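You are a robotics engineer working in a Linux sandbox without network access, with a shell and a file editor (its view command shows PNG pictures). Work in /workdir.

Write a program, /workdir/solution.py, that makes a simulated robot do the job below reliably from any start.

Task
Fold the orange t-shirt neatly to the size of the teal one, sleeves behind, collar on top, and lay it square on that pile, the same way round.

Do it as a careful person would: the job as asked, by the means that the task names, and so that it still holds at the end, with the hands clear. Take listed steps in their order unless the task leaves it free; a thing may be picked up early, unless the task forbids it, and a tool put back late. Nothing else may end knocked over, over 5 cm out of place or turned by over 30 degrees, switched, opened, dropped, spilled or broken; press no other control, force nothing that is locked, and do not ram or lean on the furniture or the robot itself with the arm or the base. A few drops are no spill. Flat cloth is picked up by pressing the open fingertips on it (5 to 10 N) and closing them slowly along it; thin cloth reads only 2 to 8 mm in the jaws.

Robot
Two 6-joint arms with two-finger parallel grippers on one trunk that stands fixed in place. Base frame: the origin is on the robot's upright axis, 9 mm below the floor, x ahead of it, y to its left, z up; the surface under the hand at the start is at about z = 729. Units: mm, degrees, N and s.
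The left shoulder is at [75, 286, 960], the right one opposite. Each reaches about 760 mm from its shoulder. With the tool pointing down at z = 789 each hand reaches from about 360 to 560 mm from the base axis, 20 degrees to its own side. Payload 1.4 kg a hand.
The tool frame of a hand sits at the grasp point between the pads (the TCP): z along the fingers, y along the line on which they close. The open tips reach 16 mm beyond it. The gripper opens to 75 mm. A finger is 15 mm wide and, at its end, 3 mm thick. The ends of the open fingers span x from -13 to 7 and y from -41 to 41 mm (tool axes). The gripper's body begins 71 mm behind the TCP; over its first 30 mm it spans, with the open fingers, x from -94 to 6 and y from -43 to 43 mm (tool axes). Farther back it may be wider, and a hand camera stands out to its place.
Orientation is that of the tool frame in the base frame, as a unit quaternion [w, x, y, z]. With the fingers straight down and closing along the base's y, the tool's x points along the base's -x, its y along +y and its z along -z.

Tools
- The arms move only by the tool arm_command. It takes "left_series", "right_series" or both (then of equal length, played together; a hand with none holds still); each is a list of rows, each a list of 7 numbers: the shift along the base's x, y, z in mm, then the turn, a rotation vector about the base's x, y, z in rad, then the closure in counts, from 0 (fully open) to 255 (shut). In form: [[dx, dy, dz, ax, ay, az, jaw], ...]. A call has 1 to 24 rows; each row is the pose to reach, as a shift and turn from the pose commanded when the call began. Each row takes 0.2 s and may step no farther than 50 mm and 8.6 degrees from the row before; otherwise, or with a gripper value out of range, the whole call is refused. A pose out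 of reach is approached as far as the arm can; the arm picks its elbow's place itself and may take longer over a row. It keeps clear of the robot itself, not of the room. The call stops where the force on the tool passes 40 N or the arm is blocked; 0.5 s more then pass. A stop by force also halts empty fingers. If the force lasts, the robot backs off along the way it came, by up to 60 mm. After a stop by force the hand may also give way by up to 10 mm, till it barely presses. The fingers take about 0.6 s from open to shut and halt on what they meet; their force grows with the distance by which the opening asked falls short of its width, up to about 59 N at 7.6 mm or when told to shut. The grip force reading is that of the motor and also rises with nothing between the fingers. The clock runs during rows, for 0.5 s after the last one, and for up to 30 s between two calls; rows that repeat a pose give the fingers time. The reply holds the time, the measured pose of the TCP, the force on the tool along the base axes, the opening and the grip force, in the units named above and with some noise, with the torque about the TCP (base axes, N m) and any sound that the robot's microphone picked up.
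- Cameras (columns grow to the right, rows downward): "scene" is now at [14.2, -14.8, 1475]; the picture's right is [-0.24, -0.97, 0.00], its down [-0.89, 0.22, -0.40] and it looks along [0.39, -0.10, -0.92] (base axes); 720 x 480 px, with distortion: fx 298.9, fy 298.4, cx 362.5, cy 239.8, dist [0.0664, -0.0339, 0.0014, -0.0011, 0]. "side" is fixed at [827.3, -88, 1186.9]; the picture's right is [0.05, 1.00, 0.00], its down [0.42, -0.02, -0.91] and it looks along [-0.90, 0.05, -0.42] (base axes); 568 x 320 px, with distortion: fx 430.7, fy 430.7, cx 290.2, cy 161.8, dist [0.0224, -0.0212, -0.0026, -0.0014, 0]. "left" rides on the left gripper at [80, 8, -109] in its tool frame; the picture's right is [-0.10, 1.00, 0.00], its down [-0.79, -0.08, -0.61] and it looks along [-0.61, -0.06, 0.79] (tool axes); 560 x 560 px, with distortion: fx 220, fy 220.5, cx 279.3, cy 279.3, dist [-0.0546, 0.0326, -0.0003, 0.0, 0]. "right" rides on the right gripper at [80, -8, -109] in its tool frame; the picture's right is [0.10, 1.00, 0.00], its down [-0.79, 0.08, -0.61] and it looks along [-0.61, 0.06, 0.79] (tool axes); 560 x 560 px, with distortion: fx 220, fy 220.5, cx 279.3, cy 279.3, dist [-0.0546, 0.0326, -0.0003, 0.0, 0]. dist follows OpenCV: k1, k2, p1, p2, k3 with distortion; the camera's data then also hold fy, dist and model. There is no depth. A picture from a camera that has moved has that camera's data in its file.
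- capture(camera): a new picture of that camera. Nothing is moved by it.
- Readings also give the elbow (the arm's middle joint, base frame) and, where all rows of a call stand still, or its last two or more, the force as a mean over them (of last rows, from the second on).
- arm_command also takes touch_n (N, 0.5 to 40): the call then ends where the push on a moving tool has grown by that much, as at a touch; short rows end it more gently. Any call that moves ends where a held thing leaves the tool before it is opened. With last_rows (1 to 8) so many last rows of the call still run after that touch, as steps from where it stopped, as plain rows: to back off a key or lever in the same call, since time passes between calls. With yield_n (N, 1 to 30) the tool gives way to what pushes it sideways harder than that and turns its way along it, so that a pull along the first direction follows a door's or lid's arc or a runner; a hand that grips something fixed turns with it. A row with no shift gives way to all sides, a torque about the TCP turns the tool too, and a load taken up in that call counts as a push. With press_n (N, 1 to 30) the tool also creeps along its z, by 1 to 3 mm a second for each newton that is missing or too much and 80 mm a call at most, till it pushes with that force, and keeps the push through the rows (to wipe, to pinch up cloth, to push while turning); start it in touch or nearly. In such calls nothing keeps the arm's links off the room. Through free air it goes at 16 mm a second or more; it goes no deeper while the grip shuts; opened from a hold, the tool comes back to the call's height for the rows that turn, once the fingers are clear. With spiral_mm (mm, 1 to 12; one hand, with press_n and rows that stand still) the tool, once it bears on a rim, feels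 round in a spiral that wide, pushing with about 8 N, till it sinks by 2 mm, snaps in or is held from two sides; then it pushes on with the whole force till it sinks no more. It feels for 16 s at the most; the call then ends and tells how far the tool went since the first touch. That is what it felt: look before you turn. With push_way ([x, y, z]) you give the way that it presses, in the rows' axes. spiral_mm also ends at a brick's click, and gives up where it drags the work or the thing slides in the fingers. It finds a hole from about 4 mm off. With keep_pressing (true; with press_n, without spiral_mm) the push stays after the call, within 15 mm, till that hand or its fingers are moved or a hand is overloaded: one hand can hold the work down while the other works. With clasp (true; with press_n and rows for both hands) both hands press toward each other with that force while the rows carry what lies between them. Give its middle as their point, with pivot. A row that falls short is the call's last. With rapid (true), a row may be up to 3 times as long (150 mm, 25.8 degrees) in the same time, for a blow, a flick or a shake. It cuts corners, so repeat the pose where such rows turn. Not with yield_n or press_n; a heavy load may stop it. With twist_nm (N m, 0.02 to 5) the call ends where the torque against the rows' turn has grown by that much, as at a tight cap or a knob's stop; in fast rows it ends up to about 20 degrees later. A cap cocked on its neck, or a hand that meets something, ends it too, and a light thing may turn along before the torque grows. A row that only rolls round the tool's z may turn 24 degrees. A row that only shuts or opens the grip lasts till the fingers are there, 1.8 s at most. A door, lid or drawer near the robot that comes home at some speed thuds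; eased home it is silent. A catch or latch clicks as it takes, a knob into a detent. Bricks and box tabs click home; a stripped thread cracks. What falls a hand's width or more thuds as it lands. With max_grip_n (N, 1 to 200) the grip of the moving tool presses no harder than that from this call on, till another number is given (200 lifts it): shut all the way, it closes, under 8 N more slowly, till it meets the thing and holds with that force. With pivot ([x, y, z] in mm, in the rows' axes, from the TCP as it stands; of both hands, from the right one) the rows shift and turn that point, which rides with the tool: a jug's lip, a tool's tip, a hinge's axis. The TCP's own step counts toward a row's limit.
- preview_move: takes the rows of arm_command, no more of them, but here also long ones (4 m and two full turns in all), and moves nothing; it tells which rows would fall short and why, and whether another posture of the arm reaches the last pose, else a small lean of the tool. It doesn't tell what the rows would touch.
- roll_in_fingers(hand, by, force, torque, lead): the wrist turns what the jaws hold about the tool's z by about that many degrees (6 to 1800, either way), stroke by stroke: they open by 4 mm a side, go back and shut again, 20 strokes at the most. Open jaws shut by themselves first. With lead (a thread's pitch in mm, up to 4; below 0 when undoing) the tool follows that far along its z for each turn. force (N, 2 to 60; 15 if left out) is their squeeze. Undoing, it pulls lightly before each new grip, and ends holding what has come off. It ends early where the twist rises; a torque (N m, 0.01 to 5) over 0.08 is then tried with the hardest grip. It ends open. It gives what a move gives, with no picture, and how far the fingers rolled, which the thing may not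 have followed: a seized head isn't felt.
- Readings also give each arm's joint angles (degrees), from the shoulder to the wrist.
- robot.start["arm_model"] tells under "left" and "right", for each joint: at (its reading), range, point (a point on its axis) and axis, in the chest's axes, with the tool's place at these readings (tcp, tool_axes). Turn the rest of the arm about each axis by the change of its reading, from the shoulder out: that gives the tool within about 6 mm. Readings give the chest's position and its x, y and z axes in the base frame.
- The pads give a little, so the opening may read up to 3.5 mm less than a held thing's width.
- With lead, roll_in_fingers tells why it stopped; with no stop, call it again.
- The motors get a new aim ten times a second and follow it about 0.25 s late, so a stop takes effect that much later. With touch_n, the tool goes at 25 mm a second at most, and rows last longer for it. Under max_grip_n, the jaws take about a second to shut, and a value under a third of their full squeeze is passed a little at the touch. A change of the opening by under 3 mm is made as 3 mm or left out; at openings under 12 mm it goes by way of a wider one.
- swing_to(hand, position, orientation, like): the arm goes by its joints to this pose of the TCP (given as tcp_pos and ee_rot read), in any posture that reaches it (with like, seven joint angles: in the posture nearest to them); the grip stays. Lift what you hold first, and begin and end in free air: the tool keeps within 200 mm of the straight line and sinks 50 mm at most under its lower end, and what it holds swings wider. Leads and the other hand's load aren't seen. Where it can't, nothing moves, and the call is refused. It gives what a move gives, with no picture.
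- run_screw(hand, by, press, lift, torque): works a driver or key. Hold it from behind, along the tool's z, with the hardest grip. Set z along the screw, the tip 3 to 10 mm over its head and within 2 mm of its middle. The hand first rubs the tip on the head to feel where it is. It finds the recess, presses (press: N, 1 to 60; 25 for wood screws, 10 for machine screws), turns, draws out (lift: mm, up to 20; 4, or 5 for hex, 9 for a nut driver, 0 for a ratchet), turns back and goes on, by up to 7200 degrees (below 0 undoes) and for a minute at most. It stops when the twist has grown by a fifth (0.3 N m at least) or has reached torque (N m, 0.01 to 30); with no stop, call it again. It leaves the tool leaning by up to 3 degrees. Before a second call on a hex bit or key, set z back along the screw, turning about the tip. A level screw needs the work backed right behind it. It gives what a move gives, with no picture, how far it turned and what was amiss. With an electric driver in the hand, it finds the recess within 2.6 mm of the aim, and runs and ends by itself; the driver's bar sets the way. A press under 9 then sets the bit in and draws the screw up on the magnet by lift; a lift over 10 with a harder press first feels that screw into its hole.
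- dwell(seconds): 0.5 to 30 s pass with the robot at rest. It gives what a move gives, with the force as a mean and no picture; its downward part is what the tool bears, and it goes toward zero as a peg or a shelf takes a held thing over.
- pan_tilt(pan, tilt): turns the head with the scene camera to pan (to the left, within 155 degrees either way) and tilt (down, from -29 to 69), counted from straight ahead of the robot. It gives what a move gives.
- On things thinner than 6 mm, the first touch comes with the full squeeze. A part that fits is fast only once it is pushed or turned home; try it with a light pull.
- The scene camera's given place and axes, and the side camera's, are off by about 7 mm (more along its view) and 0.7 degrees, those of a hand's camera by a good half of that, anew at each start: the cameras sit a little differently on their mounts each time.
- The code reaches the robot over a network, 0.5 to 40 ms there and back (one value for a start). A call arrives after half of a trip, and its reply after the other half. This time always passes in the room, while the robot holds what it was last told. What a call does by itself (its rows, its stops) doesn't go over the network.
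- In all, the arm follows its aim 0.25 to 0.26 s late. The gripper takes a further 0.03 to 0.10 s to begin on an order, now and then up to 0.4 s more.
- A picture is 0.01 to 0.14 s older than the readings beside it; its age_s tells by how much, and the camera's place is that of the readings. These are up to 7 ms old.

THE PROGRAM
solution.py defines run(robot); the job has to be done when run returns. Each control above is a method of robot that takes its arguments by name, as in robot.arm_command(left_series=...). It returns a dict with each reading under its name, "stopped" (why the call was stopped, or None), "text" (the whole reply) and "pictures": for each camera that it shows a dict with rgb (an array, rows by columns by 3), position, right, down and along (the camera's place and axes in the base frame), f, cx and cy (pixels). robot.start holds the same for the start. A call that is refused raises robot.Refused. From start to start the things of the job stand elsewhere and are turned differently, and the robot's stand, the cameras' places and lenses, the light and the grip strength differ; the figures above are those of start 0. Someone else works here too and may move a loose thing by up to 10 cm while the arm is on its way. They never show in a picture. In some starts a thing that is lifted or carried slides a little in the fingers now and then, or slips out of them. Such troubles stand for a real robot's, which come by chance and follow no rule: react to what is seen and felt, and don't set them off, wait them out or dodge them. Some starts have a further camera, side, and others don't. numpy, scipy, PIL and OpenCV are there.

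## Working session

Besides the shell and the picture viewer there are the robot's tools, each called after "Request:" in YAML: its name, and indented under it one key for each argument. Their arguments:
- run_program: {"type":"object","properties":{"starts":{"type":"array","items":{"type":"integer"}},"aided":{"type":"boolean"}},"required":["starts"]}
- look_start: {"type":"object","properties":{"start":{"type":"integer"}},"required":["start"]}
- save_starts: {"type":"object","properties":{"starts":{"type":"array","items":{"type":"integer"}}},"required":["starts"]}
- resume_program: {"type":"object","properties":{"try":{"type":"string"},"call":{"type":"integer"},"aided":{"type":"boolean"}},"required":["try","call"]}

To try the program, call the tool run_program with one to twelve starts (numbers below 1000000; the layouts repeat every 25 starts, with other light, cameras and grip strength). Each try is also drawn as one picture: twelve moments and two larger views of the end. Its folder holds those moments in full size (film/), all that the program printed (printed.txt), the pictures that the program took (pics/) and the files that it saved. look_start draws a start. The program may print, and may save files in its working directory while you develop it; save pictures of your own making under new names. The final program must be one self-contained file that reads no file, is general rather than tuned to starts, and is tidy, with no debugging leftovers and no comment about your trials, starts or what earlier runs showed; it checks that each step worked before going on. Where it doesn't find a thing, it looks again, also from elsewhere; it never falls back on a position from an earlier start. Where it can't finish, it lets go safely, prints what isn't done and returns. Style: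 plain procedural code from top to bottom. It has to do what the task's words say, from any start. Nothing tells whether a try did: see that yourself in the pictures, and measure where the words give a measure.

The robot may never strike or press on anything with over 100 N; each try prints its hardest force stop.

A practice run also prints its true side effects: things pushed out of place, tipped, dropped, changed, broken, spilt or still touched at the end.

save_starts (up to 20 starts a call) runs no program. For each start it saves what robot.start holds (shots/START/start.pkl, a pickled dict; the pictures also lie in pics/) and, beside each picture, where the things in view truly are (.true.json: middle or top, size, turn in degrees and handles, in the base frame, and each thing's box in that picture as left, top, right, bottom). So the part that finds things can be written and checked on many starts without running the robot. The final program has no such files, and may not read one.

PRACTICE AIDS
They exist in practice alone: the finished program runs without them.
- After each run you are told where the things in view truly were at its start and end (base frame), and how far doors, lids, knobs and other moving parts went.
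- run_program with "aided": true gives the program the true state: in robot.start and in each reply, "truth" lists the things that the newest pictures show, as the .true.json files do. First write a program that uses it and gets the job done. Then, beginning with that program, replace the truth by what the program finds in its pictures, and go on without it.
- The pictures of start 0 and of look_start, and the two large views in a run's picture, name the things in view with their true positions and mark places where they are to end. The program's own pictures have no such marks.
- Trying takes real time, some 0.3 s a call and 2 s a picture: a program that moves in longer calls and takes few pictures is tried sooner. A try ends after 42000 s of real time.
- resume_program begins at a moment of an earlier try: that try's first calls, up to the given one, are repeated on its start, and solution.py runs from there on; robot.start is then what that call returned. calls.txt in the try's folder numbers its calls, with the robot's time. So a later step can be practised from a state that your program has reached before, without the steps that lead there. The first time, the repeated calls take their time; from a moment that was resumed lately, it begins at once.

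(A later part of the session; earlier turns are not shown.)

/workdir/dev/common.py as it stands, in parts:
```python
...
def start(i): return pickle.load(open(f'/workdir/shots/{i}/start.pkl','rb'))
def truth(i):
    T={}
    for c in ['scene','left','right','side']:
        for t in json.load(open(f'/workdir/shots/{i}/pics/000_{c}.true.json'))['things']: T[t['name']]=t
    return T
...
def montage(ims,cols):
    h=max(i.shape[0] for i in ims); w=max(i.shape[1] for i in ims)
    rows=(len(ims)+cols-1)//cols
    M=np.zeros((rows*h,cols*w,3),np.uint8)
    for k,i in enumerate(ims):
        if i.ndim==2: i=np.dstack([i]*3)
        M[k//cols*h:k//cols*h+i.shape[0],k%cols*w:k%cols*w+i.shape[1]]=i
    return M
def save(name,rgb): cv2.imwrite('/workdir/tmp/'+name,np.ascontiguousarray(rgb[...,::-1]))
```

Request:
run_program:
  starts: [0]
  aided: true

```text
start 0: the program ran to its end; ended at 17 s after 15 calls; force stops 0; side effects: guest tee is still touched; picture: runs/004_start0/film.png
truly, at the start (base frame, mm): orange t-shirt middle [343.0, -12.0, 759.0], its own corners (two of the hem, then the upper outer ends) [[311.0, -31.0, 731.0], [359.0, -30.0, 731.0], [416.0, -67.0, 730.0], [294.0, 70.0, 730.0]], the middle of its top edge [391.0, 31.0, 730.0], 20% lying open; folded teal t-shirt middle [385.0, -482.0, 760.0], turned -90.0 degrees; folded blue t-shirt middle [383.0, -479.0, 739.0], turned -93.0 degrees
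truly, at the end (base frame, mm): orange t-shirt middle [338.0, 19.0, 818.0], its own corners (two of the hem, then the upper outer ends) [[328.0, -42.0, 731.0], [376.0, 2.0, 772.0], [365.0, -40.0, 788.0], [293.0, 76.0, 730.0]], the middle of its top edge [407.0, 37.0, 743.0], 16% lying open; folded teal t-shirt middle [385.0, -482.0, 760.0], turned -90.0 degrees; folded blue t-shirt middle [383.0, -479.0, 739.0], turned -93.0 degrees
oints allow a turn about the tool's z of: [0.0, -60.0]
chest position: [-0.0, -0.1, 960.0]
chest axes: [[1.0, 0.0, 0.0], [0.0, 1.0, 0.0], [0.0, 0.0, 1.0]]
head pan, tilt: [0.0, 62.0]
[{'name': 'orange t-shirt', 'centre': [337.0, -42.0, 778.0], 'corners': [[381.0, -155.0, 740.0], [440.0, 47.0, 731.0], [293.0, 83.0, 734.0], [250.0, -75.0, 789.0]], 'top_z': 896.0, 'own_corners': [[310.0, -41.0, 731.0], [363.0, -51.0, 731.0], [376.0, -146.0, 730.0], [295.0, 69.0, 730.0]], 'lies_open': 0.23, 'neck': [400.0, 15.0, 731.0]}, {'name': 'folded teal t-shirt', 'centre': [385.0, -482.0, 760.0], 'size': [189.0, 229.0, 21.0], 'yaw': -90.0, 'tilt': 0, 'foot_top_z': [750.0, 771.0]}, {'name': 'folded blue t-shirt', 'centre': [383.0, -479.0, 739.0], 'size': [189.0, 229.0, 21.0], 'yaw': -93.0, 'tilt': 0, 'foot_top_z': [727.0, 751.0]}]
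left hand would fall short: row 1, 2, 3, 4, 5, 6, 7, 8, 9, 10, 11, 12, 13, 14 (row 1: joint 4 at its end (1 is at the shoulder); short by 16.0 mm and 0.0 degrees; no clear posture reaches the last pose from here)
---- real 6.7 rows 4 []
clock: 17.3
left_tcp_pos: [345.5, 29.8, 974.4]
left_ee_rot: [0.005, 0.0, 1.0, 0.0]
left_wrist_force: [5.3, -5.0, 1.6]
left_moment: [-0.01, -0.01, 0.03]
left_grip_width: 3.5
left_grasp_force: 8.1
left_joint angles: [39.5, 36.1, 0.0, 58.1, 85.3, 90.4, 39.5]
left_elbow: [196.0, 188.1, 1173.0]
right_tcp_pos: [243.9, -315.5, 1030.3]
right_ee_rot: [0.001, 0.003, 1.0, 0.001]
right_wrist_force: [1.3, 0.7, 1.6]
right_moment: [0.01, -0.08, -0.01]
right_grip_width: 75.0
right_grasp_force: 0.2
right_joint angles: [-4.1, -8.5, 0.0, 101.0, 87.5, 89.9, -3.8]
right_elbow: [40.9, -299.1, 1221.1]
left joints allow a turn about the tool's z of: [160.0, -80.0]
chest position: [-0.0, -0.1, 960.0]
chest axes: [[1.0, 0.0, 0.0], [0.0, 1.0, 0.0], [0.0, 0.0, 1.0]]
head pan, tilt: [0.0, 62.0]
[{'name': 'orange t-shirt', 'centre': [338.0, 20.0, 818.0], 'corners': [[331.0, -64.0, 748.0], [438.0, 28.0, 794.0], [419.0, 99.0, 742.0], [229.0, 35.0, 758.0]], 'top_z': 964.0, 'own_corners': [[328.0, -42.0, 731.0], [377.0, 5.0, 773.0], [367.0, -36.0, 787.0], [293.0, 77.0, 730.0]], 'lies_open': 0.16, 'neck': [409.0, 39.0, 744.0]}, {'name': 'folded teal t-shirt', 'centre': [385.0, -482.0, 760.0], 'size': [189.0, 229.0, 21.0], 'yaw': -90.0, 'tilt': 0, 'foot_top_z': [750.0, 771.0]}, {'name': 'folded blue t-shirt', 'centre': [383.0, -479.0, 739.0], 'size': [189.0, 229.0, 21.0], 'yaw': -93.0, 'tilt': 0, 'foot_top_z': [727.0, 751.0]}]
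['Refused', 'start']
```

```bash
cd /workdir; ls -R runs/004_start0; cat runs/004_start0/calls.txt | cut -c1-200; grep -v "^\[{\|chest\|elbow\|moment\|head pan" runs/004_start0/printed.txt | cut -c1-400 | head -120
```

```text
runs/004_start0:
calls.txt
film
film.png
pics
printed.txt
solution.py

runs/004_start0/film:
00_0s.png
01_0s.png
02_3s.png
03_3s.png
04_15s.png
05_15s.png
06_16s.png
07_16s.png
08_17s.png
09_17s.png
10_17s.png
11_17s.png

runs/004_start0/pics:
000_left.json
000_left.png
000_right.json
000_right.png
000_scene.json
000_scene.png
000_side.json
000_side.png
003_scene.json
003_scene.png
009_scene.json
009_scene.png
010_side.json
010_side.png
013_scene.json
013_scene.png
014_side.json
014_side.png
015_right.json
015_right.png
016_left.json
016_left.png
1 1.8 s arm_command
2 2.9 s pan_tilt
3 3.0 s capture
4 5.7 s arm_command
5 7.2 s arm_command
6 14.8 s arm_command
7 15.9 s arm_command
8 15.9 s capture
9 15.9 s capture
10 15.9 s preview_move
11 17.3 s arm_command
12 17.3 s capture
13 17.3 s capture
14 17.3 s capture
15 17.4 s capture
---- real 1.0 rows 10 []
clock: 1.8
left_tcp_pos: [227.4, 297.0, 1017.9]
left_ee_rot: [0.005, 0.0, 1.0, 0.005]
left_wrist_force: [1.1, -0.4, -0.2]
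left_grip_width: 75.0
left_grasp_force: 0.0
left_joint angles: [1.3, -13.1, 0.0, 107.4, 85.1, 90.6, 1.3]
right_tcp_pos: [243.9, -315.5, 1030.3]
right_ee_rot: [0.001, 0.003, 1.0, 0.001]
right_wrist_force: [1.5, 0.0, 1.8]
right_grip_width: 75.0
right_grasp_force: 0.0
right_joint angles: [-4.1, -8.5, 0.0, 101.0, 87.5, 89.9, -3.8]
right hand out of reach, approached as far as the arm can: row 6 (row 6: joint 4 at its end (1 is at the shoulder); short by 28.0 mm and 0.0 degrees)
left joints allow a turn about the tool's z of: [90.0, -90.0]
right joints allow a turn about the tool's z of: [50.0, -40.0]
0.537883996963501 clock: 2.9
left_tcp_pos: [227.0, 297.1, 1017.9]
left_ee_rot: [0.004, 0.0, 1.0, 0.005]
left_wrist_force: [1.2, -0.1, 0.1]
left_grip_width: 75.0
left_grasp_force: 0.2
left_joint angles: [1.3, -13.1, 0.0, 107.4, 85.2, 90.6, 1.3]
right_tcp_pos: [243.9, -315.5, 1030.3]
right_ee_rot: [0.001, 0.003, 1.0, 0.001]
right_wrist_force: [2.8, 1.5, 1.6]
right_grip_width: 75.0
right_grasp_force: 0.1
right_joint angles: [-4.1, -8.5, 0.0, 101.0, 87.5, 89.9, -3.8]
0.5862069129943848 taken ['scene'] [{'name': 'orange t-shirt', 'centre': [343.0, -12.0, 759.0], 'corners': [[430.0, -85.0, 739.0], [435.0, 61.0, 736.0], [291.0, 84.0, 734.0], [251.0, -44.0, 744.0]], 'top_z': 832.0, 'own_corners': [[311.0, -31.0, 731.0], [359.0, -30.0, 731.0], [416.0, -67.0, 730.0], [294.0, 70.0, 730.0]], 'lies_open': 0.2, 'neck': [391.0, 31.0, 730.0]}, {'name': 'folded teal t-shir
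---- real 1.4 rows 13 []
clock: 5.7
left_tcp_pos: [343.3, -81.9, 899.3]
left_ee_rot: [0.004, 0.002, 1.0, -0.007]
left_wrist_force: [-5.8, 7.5, -1.2]
left_grip_width: 75.0
left_grasp_force: 0.1
left_joint angles: [49.4, 62.1, 0.0, 28.7, 88.3, 89.8, 49.1]
left hand out of reach, approached as far as the arm can: row 11 (row 11: joint 4 at its end (1 is at the shoulder); short by 14.0 mm and 0.0 degrees)
right_tcp_pos: [243.9, -315.6, 1030.3]
right_ee_rot: [0.001, 0.003, 1.0, 0.001]
right_wrist_force: [2.0, 1.0, 1.4]
right_grip_width: 75.0
right_grasp_force: 0.0
right_joint angles: [-4.1, -8.5, 0.0, 101.0, 87.5, 89.9, -3.8]
left joints allow a turn about the tool's z of: [0.0, -60.0]
---- real 3.3 rows 5 []
clock: 7.2
left_tcp_pos: [343.8, -84.5, 805.3]
left_ee_rot: [0.006, 0.002, 1.0, -0.01]
left_wrist_force: [-1.8, 1.8, 0.5]
left_grip_width: 75.0
left_grasp_force: 0.1
left_joint angles: [49.5, 61.2, 0.0, 52.0, 65.5, 89.8, 49.3]
right_tcp_pos: [243.9, -315.5, 1030.3]
right_ee_rot: [0.001, 0.003, 1.0, 0.001]
right_wrist_force: [3.5, 1.2, 1.7]
right_grip_width: 75.0
right_grasp_force: 0.0
right_joint angles: [-4.1, -8.5, 0.0, 101.0, 87.5, 89.9, -3.8]
left joints allow a turn about the tool's z of: [170.0, -60.0]
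---- real 46.3 rows 6 []
clock: 14.8
left_tcp_pos: [343.1, -81.9, 801.0]
left_ee_rot: [0.007, 0.002, 1.0, -0.004]
left_wrist_force: [-3.6, 3.3, -0.1]
left_mean force: [-2.13, 2.8, 0.32]
left_grip_width: 3.5
left_grasp_force: 8.5
left_joint angles: [49.5, 61.2, 0.0, 52.9, 65.1, 90.3, 49.3]
right_tcp_pos: [243.9, -315.5, 1030.3]
right_ee_rot: [0.001, 0.003, 1.0, 0.001]
right_wrist_force: [2.4, 0.7, 1.6]
right_mean force: [2.15, 0.52, 1.35]
right_grip_width: 75.0
right_grasp_force: 0.1
right_joint angles: [-4.1, -8.5, 0.0, 101.0, 87.5, 89.9, -3.8]
left joints allow a turn about the tool's z of: [170.0, -60.0]
---- real 7.0 rows 5 []
clock: 15.9
left_tcp_pos: [344.6, -81.2, 907.4]
left_ee_rot: [0.013, 0.002, 1.0, -0.011]
left_wrist_force: [-2.3, 3.0, -0.1]
left_grip_width: 3.5
left_grasp_force: 8.2
left_joint angles: [49.3, 60.6, 0.0, 29.6, 87.8, 90.2, 49.1]
left hand out of reach, approached as far as the arm can: row 3 (row 3: joint 4 at its end (1 is at the shoulder); short by 17.0 mm and 0.0 degrees)
right_tcp_pos: [243.9, -315.5, 1030.3]
right_ee_rot: [0.001, 0.003, 1.0, 0.001]
right_wrist_force: [3.3, 0.8, 1.3]
right_grip_width: 75.0
right_grasp_force: 0.0
right_joint angles: [-4.1, -8.5, 0.0, 101.0, 87.5, 89.9, -3.8]
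left joints allow a turn about the tool's z of: [0.0, -60.0]
left hand would fall short: row 1, 2, 3, 4, 5, 6, 7, 8, 9, 10, 11, 12, 13, 14 (row 1: joint 4 at its end (1 is at the shoulder); short by 16.0 mm and 0.0 degrees; no clear posture reaches the last pose from here)
---- real 6.7 rows 4 []
clock: 17.3
left_tcp_pos: [345.5, 29.8, 974.4]
left_ee_rot: [0.005, 0.0, 1.0, 0.0]
left_wrist_force: [5.3, -5.0, 1.6]
left_grip_width: 3.5
left_grasp_force: 8.1
left_joint angles: [39.5, 36.1, 0.0, 58.1, 85.3, 90.4, 39.5]
right_tcp_pos: [243.9, -315.5, 1030.3]
right_ee_rot: [0.001, 0.003, 1.0, 0.001]
right_wrist_force: [1.3, 0.7, 1.6]
right_grip_width: 75.0
right_grasp_force: 0.2
right_joint angles: [-4.1, -8.5, 0.0, 101.0, 87.5, 89.9, -3.8]
left joints allow a turn about the tool's z of: [160.0, -80.0]
['Refused', 'start']
```

View /workdir/runs/004_start0/film.png

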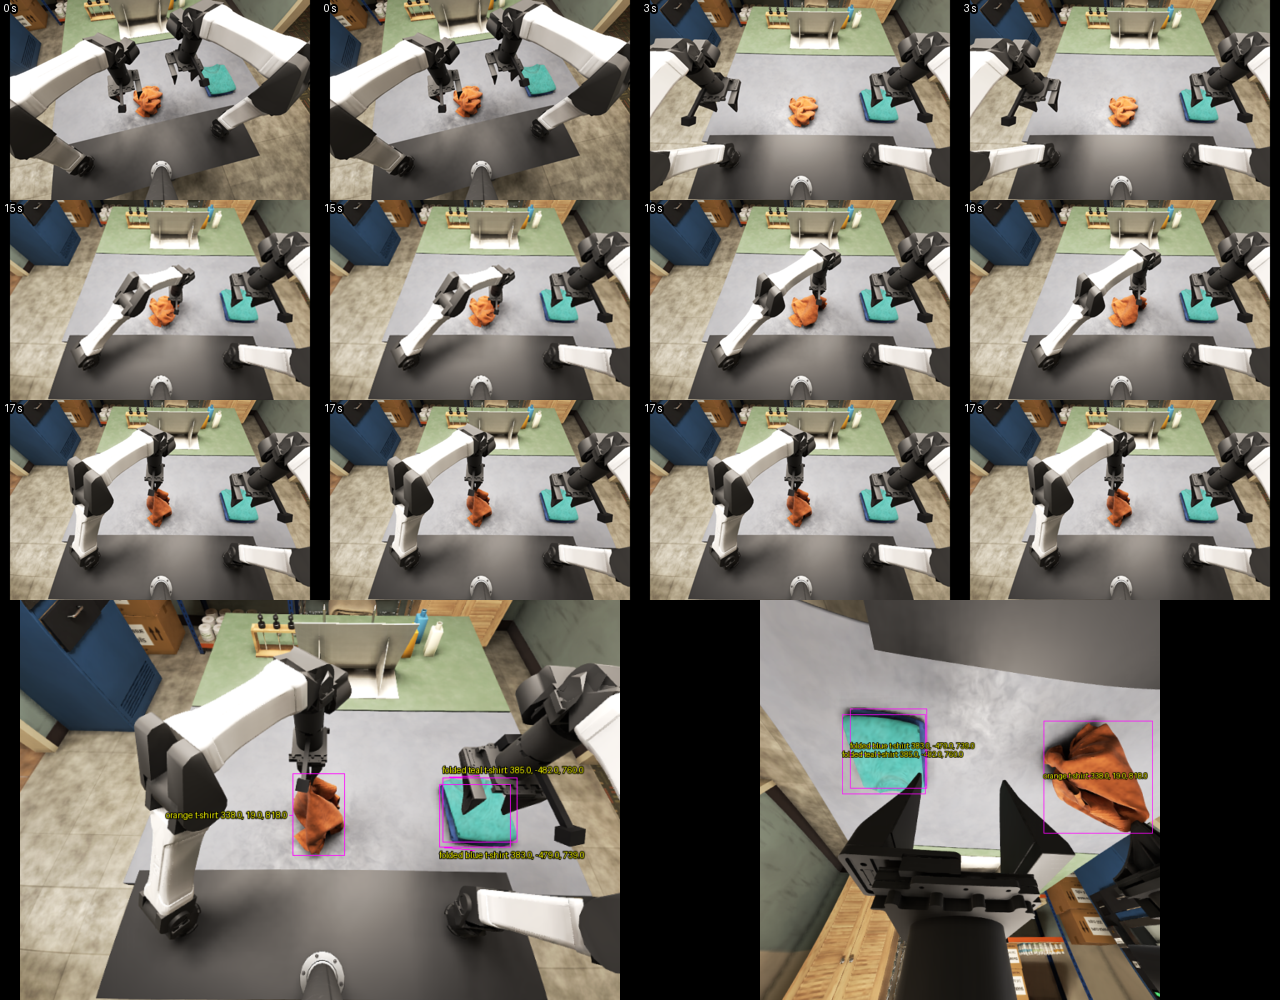

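```bash
cd /workdir/dev; cat > lib0.py <<'E'
import time
import cv2
import numpy as np
from scipy.spatial.transform import Rotation

HANDS = ("left", "right")
SIDE = {"left": 1.0, "right": -1.0}
OTHER = {"left": "right", "right": "left"}
UP = np.array([0.0, 0.0, 1.0])
BASE = {"left": np.array([60.0, 300.0, 960.0]), "right": np.array([60.0, -300.0, 960.0])}
SHOULDER_OUT, UPPER_ARM, FOREARM, FOREARM_BEND, WRIST, TOOL, TOOL_OFFSET = 20.0, 264.0, 252.3, 13.76, 74.0, 166.3, 44.0
JOINT_LOW = np.array([-140.0, -85.0, 20.0, -86.0, -84.0, -115.0])
JOINT_HIGH = np.array([140.0, 115.0, 165.0, 86.0, 84.0, 115.0])

def unit(v):
    v=np.asarray(v,float)
    return v / (np.linalg.norm(v, axis=-1, keepdims=True) + 1e-12)

def joints_for(hand, pos, rot):
    """Joint angles (degrees) for tool poses; works on stacks of poses. NaN where out of reach."""
    x, z = rot[..., 0], rot[..., 2]
    w = pos - TOOL * z - TOOL_OFFSET * x - BASE[hand]
    yaw = np.arctan2(w[..., 1], w[..., 0])
    out = np.stack([np.cos(yaw), np.sin(yaw), 0 * yaw], -1)
    n = np.cross(UP, out)
    pitch = np.arctan2((z * out).sum(-1), z[..., 2]) % (2 * np.pi)
    q5 = np.arcsin(np.clip((z * n).sum(-1), -1, 1))
    r = np.hypot(w[..., 0], w[..., 1]) - SHOULDER_OUT - WRIST * np.sin(pitch)
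    h = w[..., 2] - WRIST * np.cos(pitch)
    c = (r * r + h * h - UPPER_ARM ** 2 - FOREARM ** 2) / (2 * UPPER_ARM * FOREARM)
    bend = np.arccos(np.clip(c, -1, 1)) - np.maximum(c - 1, 0)
    q2 = np.arctan2(r, h) - np.arctan2(FOREARM * np.sin(bend), UPPER_ARM + FOREARM * np.cos(bend))
    q3 = bend + np.radians(FOREARM_BEND)
    x0 = np.cos(pitch)[..., None] * out - np.sin(pitch)[..., None] * UP
    q6 = np.arctan2((np.cross(x0, x) * z).sum(-1), (x0 * x).sum(-1))
    return np.degrees(np.stack([yaw, q2, q3, pitch - q2 - q3, q5, q6], -1))

def pose_for(hand, q):
    yaw, q2, q3, q4, q5, q6 = np.radians(q)
    out = np.array([np.cos(yaw), np.sin(yaw), 0])
    def way(a): return np.sin(a) * out + np.cos(a) * UP
    pitch = q2 + q3 + q4
    w = BASE[hand] + SHOULDER_OUT * out + UPPER_ARM * way(q2) + FOREARM * way(q2 + q3 - np.radians(FOREARM_BEND)) + WRIST * way(pitch)
    z = np.cos(q5) * way(pitch) + np.sin(q5) * np.cross(UP, out)
    x0 = way(pitch + np.pi / 2)
    x = np.cos(q6) * x0 + np.sin(q6) * np.cross(z, x0)
    return w + TOOL * z + TOOL_OFFSET * x, np.stack([x, np.cross(z, x), z], -1)

def margin(hand, pos, rot):
    q = joints_for(hand, np.asarray(pos,float), rot)
    return np.minimum(q - JOINT_LOW, JOINT_HIGH - q).min(-1)

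def tool_rot(yaw, lean=0.0, bank=0.0):
    """Fingers down, back of the hand facing yaw, tips leaning that way by lean; bank: tips lean to its left."""
    yaw, lean, bank = np.broadcast_arrays(yaw, lean, bank)
    m = Rotation.from_euler("ZYX", np.stack([yaw, 180.0 - lean, -bank], -1).reshape(-1, 3), degrees=True).as_matrix()
    return m.reshape(yaw.shape + (3, 3))

def measured(st, hand):
    r = st["reply"]
    w, x, y, z = r[hand + "_ee_rot"]
    return np.array(r[hand + "_tcp_pos"], float), Rotation.from_quat([x, y, z, w]).as_matrix()

def counts(mm): return float(np.clip(255 * (1 - mm / 75.0), 0, 255))

def begin(robot):
    st = {"robot": robot, "reply": robot.start, "t0": time.time()}
    st["gap"] = {h: (robot.start[h+"_grip_width"] if robot.start[h+"_grasp_force"]<3 else 0.0) for h in HANDS}
    st["aim"] = {h: measured(st, h) for h in HANDS}
    st["truth"] = {t["name"]: t for t in robot.start.get("truth", [])}
    return st

def note(st, r):
    for t in r.get("truth") or []: st["truth"][t["name"]] = t

def play(st, paths, **options):
    """paths: hand -> list of (pos, rot, gap)"""
    n = max(len(p) for p in paths.values())
    paths = {h: p + [p[-1]] * (n - len(p)) for h, p in paths.items()}
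    for a in range(0, n, 24):
        rows = {}
        for h, p in paths.items():
            p0, r0 = st["aim"][h]
            rows[h + "_series"] = [[*map(float, pos - p0), *map(float, Rotation.from_matrix(rot @ r0.T).as_rotvec()), counts(gap)] for pos, rot, gap in p[a:a + 24]]
        t=time.time()
        r = st["reply"] = st["robot"].arm_command(**rows, **options)
        note(st, r)
        msg=''
        for h, p in paths.items():
            pos, rot, gap = p[a:a + 24][-1]
            m=measured(st,h)
            msg+=' | %s %s err %s %.1fdeg F %s w %.1f g %.0f'%(h[0],np.round(m[0]).astype(int),np.round(m[0]-pos,1),np.degrees(Rotation.from_matrix(m[1]@rot.T).magnitude()),r[h+'_wrist_force'],r[h+'_grip_width'],r[h+'_grasp_force'])
            st["gap"][h] = gap
            st["aim"][h] = (pos, rot)
            if r["stopped"] or "press_n" in options or h + " hand out of reach" in r["text"]:
                st["aim"][h] = m
        extra=[l for l in r['text'].split('\n') if not l.startswith(('left_','right_','chest','head','clock','left joints','right joints'))]
        print('t%.1f real %.0f n%d%s'%(r['clock'],time.time()-t,min(24,n-a),msg),r['stopped'] or '',extra or '')
        if r["stopped"]: break
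    return r

def line(start, goal, n):
    p0, r0, g0 = start; p1, r1, g1 = goal
    turn = Rotation.from_matrix(r1 @ r0.T).as_rotvec()
    return [(p0 + (p1 - p0) * k / n, Rotation.from_rotvec(turn * k / n).as_matrix() @ r0, g0 + (g1 - g0) * k / n) for k in range(1, n + 1)]

def rows_needed(start, goal, step, turn=8.0):
    angle = np.degrees(Rotation.from_matrix(goal[1] @ start[1].T).magnitude())
    return max(1, int(np.ceil(max(np.linalg.norm(goal[0] - start[0]) / step, angle / turn))))

def now(st,h): return (*st["aim"][h], st["gap"][h])

def move(st, *stages, step=45.0, rows=1, turn=8.0, **options):
    """each stage: hand -> (pos, rot, gap), None keeps"""
    hands={h for s in stages for h in s}
    cur = {h: now(st,h) for h in hands}
    paths={h:[] for h in hands}
    for goals in stages:
        goals = {h: tuple(c if g is None else (np.asarray(g,float)) for g, c in zip(goals.get(h,(None,)*3), cur[h])) for h in hands}
        n = max(rows, *(rows_needed(cur[h], goals[h], step, turn) for h in goals))
        for h in hands: paths[h]+=line(cur[h], goals[h], n)
        cur=goals
    return play(st, paths, **options)

def travel(st, goals, step=110.0, turn=20.0):
    """joint-space move"""
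    q0={h:joints_for(h,*st['aim'][h]) for h in goals}
    q1={h:joints_for(h,np.asarray(goals[h][0],float),goals[h][1]) for h in goals}
    for n in range(1,80):
        paths={h:[(*pose_for(h,q0[h]+(q1[h]-q0[h])*k/n),st['gap'][h] if goals[h][2] is None else goals[h][2]) for k in range(1,n+1)] for h in goals}
        if all(rows_needed(a,b,step,turn)==1 for h,p in paths.items() for a,b in zip([now(st,h)]+p,p)): break
    return play(st,paths,**({'rapid':True} if step>50 or turn>8.6 else {}))

def snap(st, camera):
    r = st["robot"].capture(camera=camera)
    note(st, r)
    return r["pictures"][camera]

def park_pose(h): return (*pose_for(h,[SIDE[h]*55,0,100,70,0,0]),None)
def tell(st):
    o=st['truth'].get('orange t-shirt')
    if o: print('TRUTH',o['own_corners'],o['neck'],o['lies_open'],o['top_z'])
E
python3 -c "
from lib0 import *; from common import *
for i in (0,1,19):
  s=start(i); st={'reply':s}
  for h in HANDS:
    p,R=measured(st,h); q=joints_for(h,p,R); print(h,q.round(1),s[h+'_joint angles'],(pose_for(h,q)[0]-p).round(2),abs(pose_for(h,q)[1]-R).max())
print(tool_rot(0,30).round(2)); print(tool_rot(0,0,30).round(2))
# radial reach by height and lean
for z in (745,800,900,1000,1100,1200,1300,1400,1500):
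  out=[]
  for lean in (-30,-15,0,15,30,45,60,75,90,110):
    r=np.arange(0,800,5.); P=np.stack([60+r,r*0-300,r*0+z],-1); ok=margin('right',P,tool_rot(0*r,lean))>0
    out.append('%d:%s'%(lean,'%d-%d'%(r[ok].min(),r[ok].max()) if ok.any() else '-'))
  print(z,' '.join(out))
print(park_pose('left'))
for i in (0,7,18,20): print(truth(i)['orange t-shirt'])
"
```

```text
left [-43.3  15.3  89.4  75.1   0.2 -43.1] [43.4, 15.3, 0.0, 89.4, 75.0, 90.3, 43.2] [0. 0. 0.] 2.220446049250313e-16
right [24.1  4.4 92.6 83.1  0.5 24.3] [24.2, 4.4, 0.0, 92.6, 83.1, 89.6, 24.2] [-0. -0.  0.] 5.551115123125783e-16
left [-23.8   3.7  90.1  85.6   0.5 -23.9] [23.8, 3.7, 0.0, 90.2, 85.6, 90.4, 23.8] [ 0. -0.  0.] 1.695692197767329e-16
right [31.4 16.  83.2 80.6 -0.3 31.1] [31.3, 16.1, 0.0, 83.1, 80.6, 90.2, 31.1] [ 0. -0.  0.] 3.3306690738754696e-16
left [  2.4   2.2 106.1  71.    0.3   2.7] [-2.4, 2.2, 0.0, 106.2, 71.0, 90.3, -2.7] [0. 0. 0.] 2.220446049250313e-16
right [49.5 27.5 74.4 78.   0.4 49.4] [49.5, 27.6, 0.0, 74.3, 78.0, 89.6, 49.3] [0. 0. 0.] 2.220446049250313e-16
[[-0.87  0.    0.5 ]
 [ 0.    1.    0.  ]
 [-0.5   0.   -0.87]]
[[-1.   -0.    0.  ]
 [ 0.    0.87  0.5 ]
 [-0.    0.5  -0.87]]
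745 -30:0-355 -15:45-425 0:105-490 15:170-550 30:230-615 45:290-670 60:340-715 75:480-740 90:595-745 110:675-705
800 -30:0-335 -15:30-415 0:80-485 15:140-545 30:215-610 45:285-670 60:335-720 75:430-750 90:575-760 110:680-735
900 -30:0-250 -15:0-355 0:0-445 15:20-520 30:50-585 45:120-650 60:290-710 75:365-750 90:480-775 110:665-765
1000 -30:- -15:- 0:110-335 15:75-460 30:60-540 45:90-610 60:125-680 75:200-735 90:360-765 110:590-775
1100 -30:- -15:- 0:- 15:- 30:135-455 45:90-545 60:125-625 75:150-690 90:195-740 110:345-765
1200 -30:- -15:- 0:- 15:- 30:- 45:185-420 60:125-530 75:150-620 90:170-690 110:180-735
1300 -30:- -15:- 0:- 15:- 30:- 45:- 60:260-325 75:150-500 90:170-600 110:175-680
1400 -30:- -15:- 0:- 15:- 30:- 45:- 60:- 75:- 90:170-435 110:175-585
1500 -30:- -15:- 0:- 15:- 30:- 45:- 60:- 75:- 90:- 110:175-385
(array([214.95341707, 521.29641372, 996.25532676]), array([[-5.64862521e-01, -8.19152044e-01,  9.96005029e-02],
       [-8.06707284e-01,  5.73576436e-01,  1.42244260e-01],
       [-1.73648178e-01, -1.38777878e-17, -9.84807753e-01]]), None)
{'name': 'orange t-shirt', 'centre': [343.0, -12.0, 759.0], 'corners': [[430.0, -85.0, 739.0], [435.0, 61.0, 736.0], [291.0, 84.0, 734.0], [251.0, -44.0, 744.0]], 'top_z': 832.0, 'own_corners': [[311.0, -31.0, 731.0], [359.0, -30.0, 731.0], [416.0, -67.0, 730.0], [294.0, 70.0, 730.0]], 'lies_open': 0.2, 'neck': [391.0, 31.0, 730.0], 'box': [265, 223, 400, 325]}
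{'name': 'orange t-shirt', 'centre': [420.0, 0.0, 752.0], 'corners': [[495.0, -84.0, 732.0], [522.0, 59.0, 729.0], [383.0, 103.0, 728.0], [325.0, -18.0, 738.0]], 'top_z': 825.0, 'own_corners': [[386.0, -14.0, 724.0], [433.0, -20.0, 724.0], [484.0, -64.0, 723.0], [384.0, 89.0, 723.0]], 'lies_open': 0.21, 'neck': [474.0, 36.0, 724.0], 'box': [293, 204, 374, 284]}
{'name': 'orange t-shirt', 'centre': [439.0, 54.0, 744.0], 'corners': [[481.0, -51.0, 724.0], [554.0, 75.0, 721.0], [439.0, 163.0, 719.0], [343.0, 70.0, 730.0]], 'top_z': 817.0, 'own_corners': [[402.0, 52.0, 716.0], [444.0, 30.0, 716.0], [477.0, -29.0, 715.0], [435.0, 150.0, 715.0]], 'lies_open': 0.21, 'neck': [502.0, 69.0, 716.0], 'box': [172, 232, 313, 325]}
{'name': 'orange t-shirt', 'centre': [311.0, 167.0, 743.0], 'corners': [[424.0, 164.0, 722.0], [339.0, 281.0, 719.0], [212.0, 210.0, 718.0], [259.0, 85.0, 728.0]], 'top_z': 816.0, 'own_corners': [[299.0, 132.0, 714.0], [335.0, 162.0, 714.0], [403.0, 169.0, 714.0], [222.0, 201.0, 714.0]], 'lies_open': 0.21, 'neck': [322.0, 231.0, 714.0], 'box': [221, 227, 327, 319]}
```

```bash
cd /workdir/dev; cat > e1.py <<'E'
def run(robot):
    st=begin(robot); print('wall',time.time())
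    travel(st,{h:park_pose(h) for h in HANDS})
    st['reply']=robot.pan_tilt(pan=0,tilt=60); snap(st,'scene')
    oc=np.array(st['truth']['orange t-shirt']['own_corners']); zt=oc[2,2]-1
    P={'left':oc[3],'right':oc[2]}
    R={h:tool_rot(-SIDE[h]*40,20) for h in HANDS}
    travel(st,{h:(P[h]+[0,0,130],R[h],50) for h in HANDS})
    move(st,{h:(P[h]+[0,0,40],None,None) for h in HANDS})
    move(st,{h:(P[h]+[0,0,6],None,None) for h in HANDS},step=12)
    snap(st,'left'); snap(st,'right'); snap(st,'side')
    move(st,{h:(None,None,0) for h in HANDS})
    move(st,{h:(P[h]+[0,0,200],tool_rot(-SIDE[h]*30,40),None) for h in HANDS},
       {h:([450,SIDE[h]*190,1280],tool_rot(-SIDE[h]*15,80),None) for h in HANDS},step=100,turn=16,rapid=True)
    snap(st,'scene');snap(st,'side'); tell(st)
    move(st,{h:([450,SIDE[h]*225,1280],None,None) for h in HANDS})
    snap(st,'scene');snap(st,'side'); snap(st,'left'); tell(st)
    move(st,{h:([700,SIDE[h]*225,1150],None,None) for h in HANDS},{h:([300,SIDE[h]*225,780],tool_rot(-SIDE[h]*15,30),None) for h in HANDS},step=70,turn=16,rapid=True)
    move(st,{h:(None,None,50) for h in HANDS})
    move(st,{h:([290,SIDE[h]*260,900],None,None) for h in HANDS})
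    travel(st,{h:park_pose(h) for h in HANDS})
    snap(st,'scene'); tell(st)
    for k in range(3):
        t=time.time(); robot.dwell(seconds=1); print('dwell',time.time()-t)
    print('wall',time.time())
E
cat lib0.py e1.py > ../solution.py
```

```text
(no output)
```

Request:
run_program:
  starts: [7,18]
  aided: true

```text
start 7: the program ran to its end; ended at 22 s after 25 calls; force stops 0; side effects: none; picture: runs/005_start7/film.png
truly, at the start (base frame, mm): orange t-shirt middle [420.0, 0.0, 752.0], its own corners (two of the hem, then the upper outer ends) [[386.0, -14.0, 724.0], [433.0, -20.0, 724.0], [484.0, -64.0, 723.0], [384.0, 89.0, 723.0]], the middle of its top edge [474.0, 36.0, 724.0], 21% lying open; folded teal t-shirt middle [418.0, -330.0, 754.0], turned -67.0 degrees; folded blue t-shirt middle [414.0, -331.0, 732.0], turned -69.0 degrees
truly, at the end (base frame, mm): orange t-shirt middle [359.0, -83.0, 735.0], its own corners (two of the hem, then the upper outer ends) [[499.0, 70.0, 725.0], [457.0, -191.0, 724.0], [346.0, -261.0, 746.0], [327.0, 104.0, 729.0]], the middle of its top edge [406.0, -31.0, 728.0], 48% lying open; folded teal t-shirt middle [418.0, -330.0, 754.0], turned -67.0 degrees; folded blue t-shirt middle [414.0, -331.0, 732.0], turned -69.0 degrees
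l 8 n3 | r [490 -58 750] err [ 6.2  5.9 20.8] 1.9deg F [-5.4, -2.8, 7.8] w 50.0 g 0 | l [388  84 739] err [ 4.5 -4.9 10. ] 1.2deg F [-2.6, 0.1, 6.2] w 50.0 g 0  
t8.1 real 11 n1 | r [492 -55 750] err [ 7.7  8.9 21. ] 2.8deg F [-0.2, -0.3, 7.7] w 5.0 g 59 | l [389  83 739] err [ 5.3 -5.6  9.8] 1.5deg F [-1.8, 0.9, 5.5] w 2.9 g 59  
t9.8 real 18 n6 | r [ 451 -186 1278] err [ 0.9  4.1 -1.5] 1.3deg F [-2.0, -0.2, -4.2] w 4.9 g 59 | l [ 449  187 1279] err [-1.3 -3.1 -0.8] 0.9deg F [-2.3, -0.7, -5.2] w 2.9 g 59  
TRUTH [[477.0, 84.0, 973.0], [434.0, -190.0, 1021.0], [473.0, -194.0, 1251.0], [455.0, 179.0, 1271.0]] [504.0, 2.0, 1155.0] 0.17 1299.0
t10.7 real 7 n1 | r [ 449 -210 1281] err [-1.4 15.2  0.8] 3.8deg F [2.0, 4.0, 2.5] w 4.9 g 60 | l [ 451  211 1276] err [  1.1 -14.4  -3.9] 3.5deg F [0.2, -3.7, -0.7] w 2.9 g 59  
TRUTH [[469.0, 83.0, 998.0], [446.0, -188.0, 1024.0], [471.0, -215.0, 1254.0], [456.0, 202.0, 1270.0]] [490.0, 0.0, 1176.0] 0.16 1297.0
t13.9 real 32 n13 | r [ 318 -207  798] err [18.4 18.3 17.8] 6.5deg F [0.7, 1.6, 2.9] w 4.9 g 59 | l [316 208 795] err [ 16.4 -17.1  15.2] 5.9deg F [0.4, -1.5, 1.2] w 2.9 g 59  ["left hand out of reach, approached as far as the arm can: row 13 (row 13: the arm would meet the robot's body; short by 13.0 mm and 1.0 degrees)", "right hand out of reach, approached as far as the arm can: row 13 (row 13: the arm would meet the robot's body; short by 14.0 mm and 1.0 degrees)"]
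t15.0 real 9 n1 | r [ 313 -222  791] err [ -5.3 -15.1  -6.4] 4.7deg F [-0.4, 0.9, 0.0] w 50.6 g 0 | l [314 221 791] err [-2.2 13.5 -4. ] 4.4deg F [-0.2, -0.4, 0.6] w 49.9 g 0  
t15.8 real 1 n3 | r [ 313 -222  791] err [  23.1   38.2 -108.6] 4.7deg F [0.0, 1.4, 0.8] w 50.6 g 0 | l [311 224 790] err [  21.4  -35.5 -110. ] 4.9deg F [2.2, -1.0, -2.2] w 49.9 g 0  ["left hand out of reach, approached as far as the arm can: row 1 (row 1: the arm would meet the robot's body; short by 37.0 mm and 0.0 degrees)", "right hand out of reach, approached as far as the arm can: row 1 (row 1: the arm would meet the robot's body; short by 40.0 mm and 0.0 degrees)"]
t17.4 real 2 n5 | l [211 522 997] err [-3.6  1.1  0.5] 0.7deg F [-3.2, -4.1, -3.9] w 49.9 g 0 | r [ 210 -524  990] err [-5.3 -2.6 -6.5] 1.8deg F [-1.6, 2.4, -2.8] w 50.6 g 0  
TRUTH [[499.0, 70.0, 725.0], [457.0, -191.0, 724.0], [346.0, -261.0, 746.0], [327.0, 104.0, 729.0]] [406.0, -31.0, 728.0] 0.48 771.0
dwell 0.6753153800964355
dwell 0.6663320064544678
dwell 0.6873817443847656
wall 1799016658.500106

start 18: the program ran to its end; ended at 22 s after 25 calls; force stops 0; side effects: none; picture: runs/005_start18/film.png
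truly, at the start (base frame, mm): orange t-shirt middle [439.0, 54.0, 744.0], its own corners (two of the hem, then the upper outer ends) [[402.0, 52.0, 716.0], [444.0, 30.0, 716.0], [477.0, -29.0, 715.0], [435.0, 150.0, 715.0]], the middle of its top edge [502.0, 69.0, 716.0], 21% lying open; folded teal t-shirt middle [450.0, -296.0, 745.0], turned -120.0 degrees; folded blue t-shirt middle [449.0, -287.0, 724.0], turned -123.0 degrees
truly, at the end (base frame, mm): orange t-shirt middle [361.0, -55.0, 728.0], its own corners (two of the hem, then the upper outer ends) [[517.0, 56.0, 716.0], [454.0, -183.0, 719.0], [348.0, -240.0, 733.0], [330.0, 181.0, 728.0]], the middle of its top edge [397.0, -23.0, 726.0], 51% lying open; folded teal t-shirt middle [450.0, -296.0, 745.0], turned -120.0 degrees; folded blue t-shirt middle [449.0, -287.0, 724.0], turned -123.0 degrees
n3 | r [482 -22 739] err [ 4.9  6.9 17.8] 1.7deg F [-0.9, -1.2, 6.9] w 50.0 g 0 | l [439 148 734] err [ 4.4 -2.5 12.6] 1.0deg F [0.3, 0.1, 5.1] w 50.0 g 0  
t8.2 real 12 n1 | r [485 -19 739] err [ 7.6  9.9 17.7] 2.7deg F [-3.1, -0.9, 5.3] w 4.9 g 54 | l [439 146 733] err [ 4.  -3.6 12.2] 1.0deg F [-3.0, 0.8, 5.0] w 2.3 g 54  
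t10.0 real 20 n6 | r [ 449 -178 1276] err [-1.2 12.  -3.7] 1.2deg F [-2.7, -0.2, -5.9] w 4.7 g 54 | l [ 454  184 1274] err [ 3.7 -6.  -5.9] 0.8deg F [-3.0, -0.7, -4.5] w 2.3 g 54  
TRUTH [[463.0, 56.0, 953.0], [439.0, -186.0, 1020.0], [467.0, -198.0, 1216.0], [466.0, 179.0, 1263.0]] [496.0, -20.0, 1150.0] 0.17 1286.0
t10.8 real 7 n1 | r [ 449 -205 1278] err [-1.1 19.7 -2.1] 3.3deg F [3.6, 4.3, 5.2] w 4.7 g 54 | l [ 452  209 1276] err [  2.2 -16.3  -3.9] 3.0deg F [1.4, -4.4, 0.5] w 2.3 g 54  
TRUTH [[451.0, 65.0, 987.0], [442.0, -187.0, 1022.0], [470.0, -226.0, 1216.0], [465.0, 203.0, 1265.0]] [485.0, -18.0, 1181.0] 0.17 1288.0
t14.2 real 33 n13 | r [ 315 -208  793] err [15.2 16.8 13.2] 5.4deg F [-3.1, 1.0, 1.4] w 4.7 g 54 | l [315 209 795] err [ 14.8 -16.4  15.4] 5.0deg F [0.5, -1.9, 2.9] w 2.3 g 54  ["left hand out of reach, approached as far as the arm can: row 13 (row 13: the arm would meet the robot's body; short by 13.0 mm and 1.0 degrees)", "right hand out of reach, approached as far as the arm can: row 13 (row 13: the arm would meet the robot's body; short by 14.0 mm and 1.0 degrees)"]
t15.1 real 6 n1 | r [ 314 -220  790] err [ -1.7 -12.3  -3.5] 3.6deg F [0.2, 1.0, -0.2] w 49.7 g 0 | l [313 221 792] err [-1.6 12.  -3.4] 3.7deg F [-2.0, -0.6, 1.8] w 50.0 g 0  
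t15.8 real 2 n3 | r [ 314 -221  790] err [  23.5   39.4 -110.3] 3.7deg F [-0.1, 0.3, 0.7] w 49.7 g 0 | l [311 223 791] err [  20.9  -37.  -108.7] 4.0deg F [2.1, -1.9, -0.8] w 50.0 g 0  ["left hand out of reach, approached as far as the arm can: row 1 (row 1: the arm would meet the robot's body; short by 36.0 mm and 0.0 degrees)", "right hand out of reach, approached as far as the arm can: row 1 (row 1: the arm would meet the robot's body; short by 43.0 mm and 0.0 degrees)"]
t17.3 real 2 n5 | l [213 531 998] err [-1.8  9.4  1.2] 0.7deg F [-3.2, -3.0, -3.6] w 50.0 g 0 | r [ 212 -526  990] err [-3.4 -5.2 -6.4] 1.8deg F [0.6, -0.8, -1.5] w 49.7 g 0  
TRUTH [[517.0, 56.0, 716.0], [454.0, -183.0, 719.0], [348.0, -240.0, 733.0], [330.0, 181.0, 728.0]] [397.0, -23.0, 726.0] 0.51 766.0
dwell 0.6596736907958984
dwell 0.65395188331604
dwell 0.6560802459716797
wall 1799016657.7970095
```

```bash
cd /workdir/dev; head -5 ../runs/005_start7/printed.txt; ls ../runs/005_start7/pics/*.png | xargs -n1 basename | tr '\n' ' '; cat > show.py <<'E'
import sys,glob
from common import *
run=sys.argv[1]; cols=int(sys.argv[2]); sc=float(sys.argv[3]); pats=sys.argv[4:]
ims=[]
for p in pats:
    for f in sorted(glob.glob(f'/workdir/runs/{run}/pics/{p}.png')):
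        im=cv2.imread(f)[...,::-1].copy(); im=cv2.resize(im,None,fx=sc,fy=sc,interpolation=cv2.INTER_AREA if sc<1 else cv2.INTER_CUBIC)
        cv2.putText(im,f.split('/')[-3].split('start')[-1]+' '+f.split('/')[-1][:-4],(4,14),0,0.5,(255,255,0),1); ims.append(im)
save('m.png',montage(ims,cols))
E
python3 show.py 005_start7 3 0.9 '00[4-9]*' '01*' '02*'
```

```text
wall 1799016555.106104
t1.6 real 1 n5 | l [215 524 997] err [-0.1  2.9  0.7] 0.3deg F [0.0, -0.4, -0.4] w 75.1 g 0 | r [ 218 -523  995] err [ 2.6 -1.8 -0.9] 0.3deg F [3.6, -3.6, 2.7] w 75.1 g 0  
t4.6 real 1 n7 | l [386  87 857] err [ 2.1 -1.8  4.1] 0.7deg F [-1.5, 0.2, 1.3] w 50.0 g 0 | r [480 -60 856] err [-4.5  3.9  2.5] 0.3deg F [-1.4, 1.2, 0.4] w 50.0 g 0  
t5.7 real 3 n3 | r [487 -60 770] err [2.6 3.9 7.3] 1.0deg F [-0.8, 0.6, 0.8] w 50.0 g 0 | l [386  86 769] err [ 2.2 -3.3  5.6] 0.5deg F [0.1, -0.6, 2.1] w 50.0 g 0  
t6.8 real 8 n3 | r [490 -58 750] err [ 6.2  5.9 20.8] 1.9deg F [-5.4, -2.8, 7.8] w 50.0 g 0 | l [388  84 739] err [ 4.5 -4.9 10. ] 1.2deg F [-2.6, 0.1, 6.2] w 50.0 g 0  
000_left.png 000_right.png 000_scene.png 000_side.png 003_scene.png 007_left.png 008_right.png 009_side.png 013_scene.png 014_side.png 016_scene.png 017_side.png 018_left.png 024_scene.png 
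```

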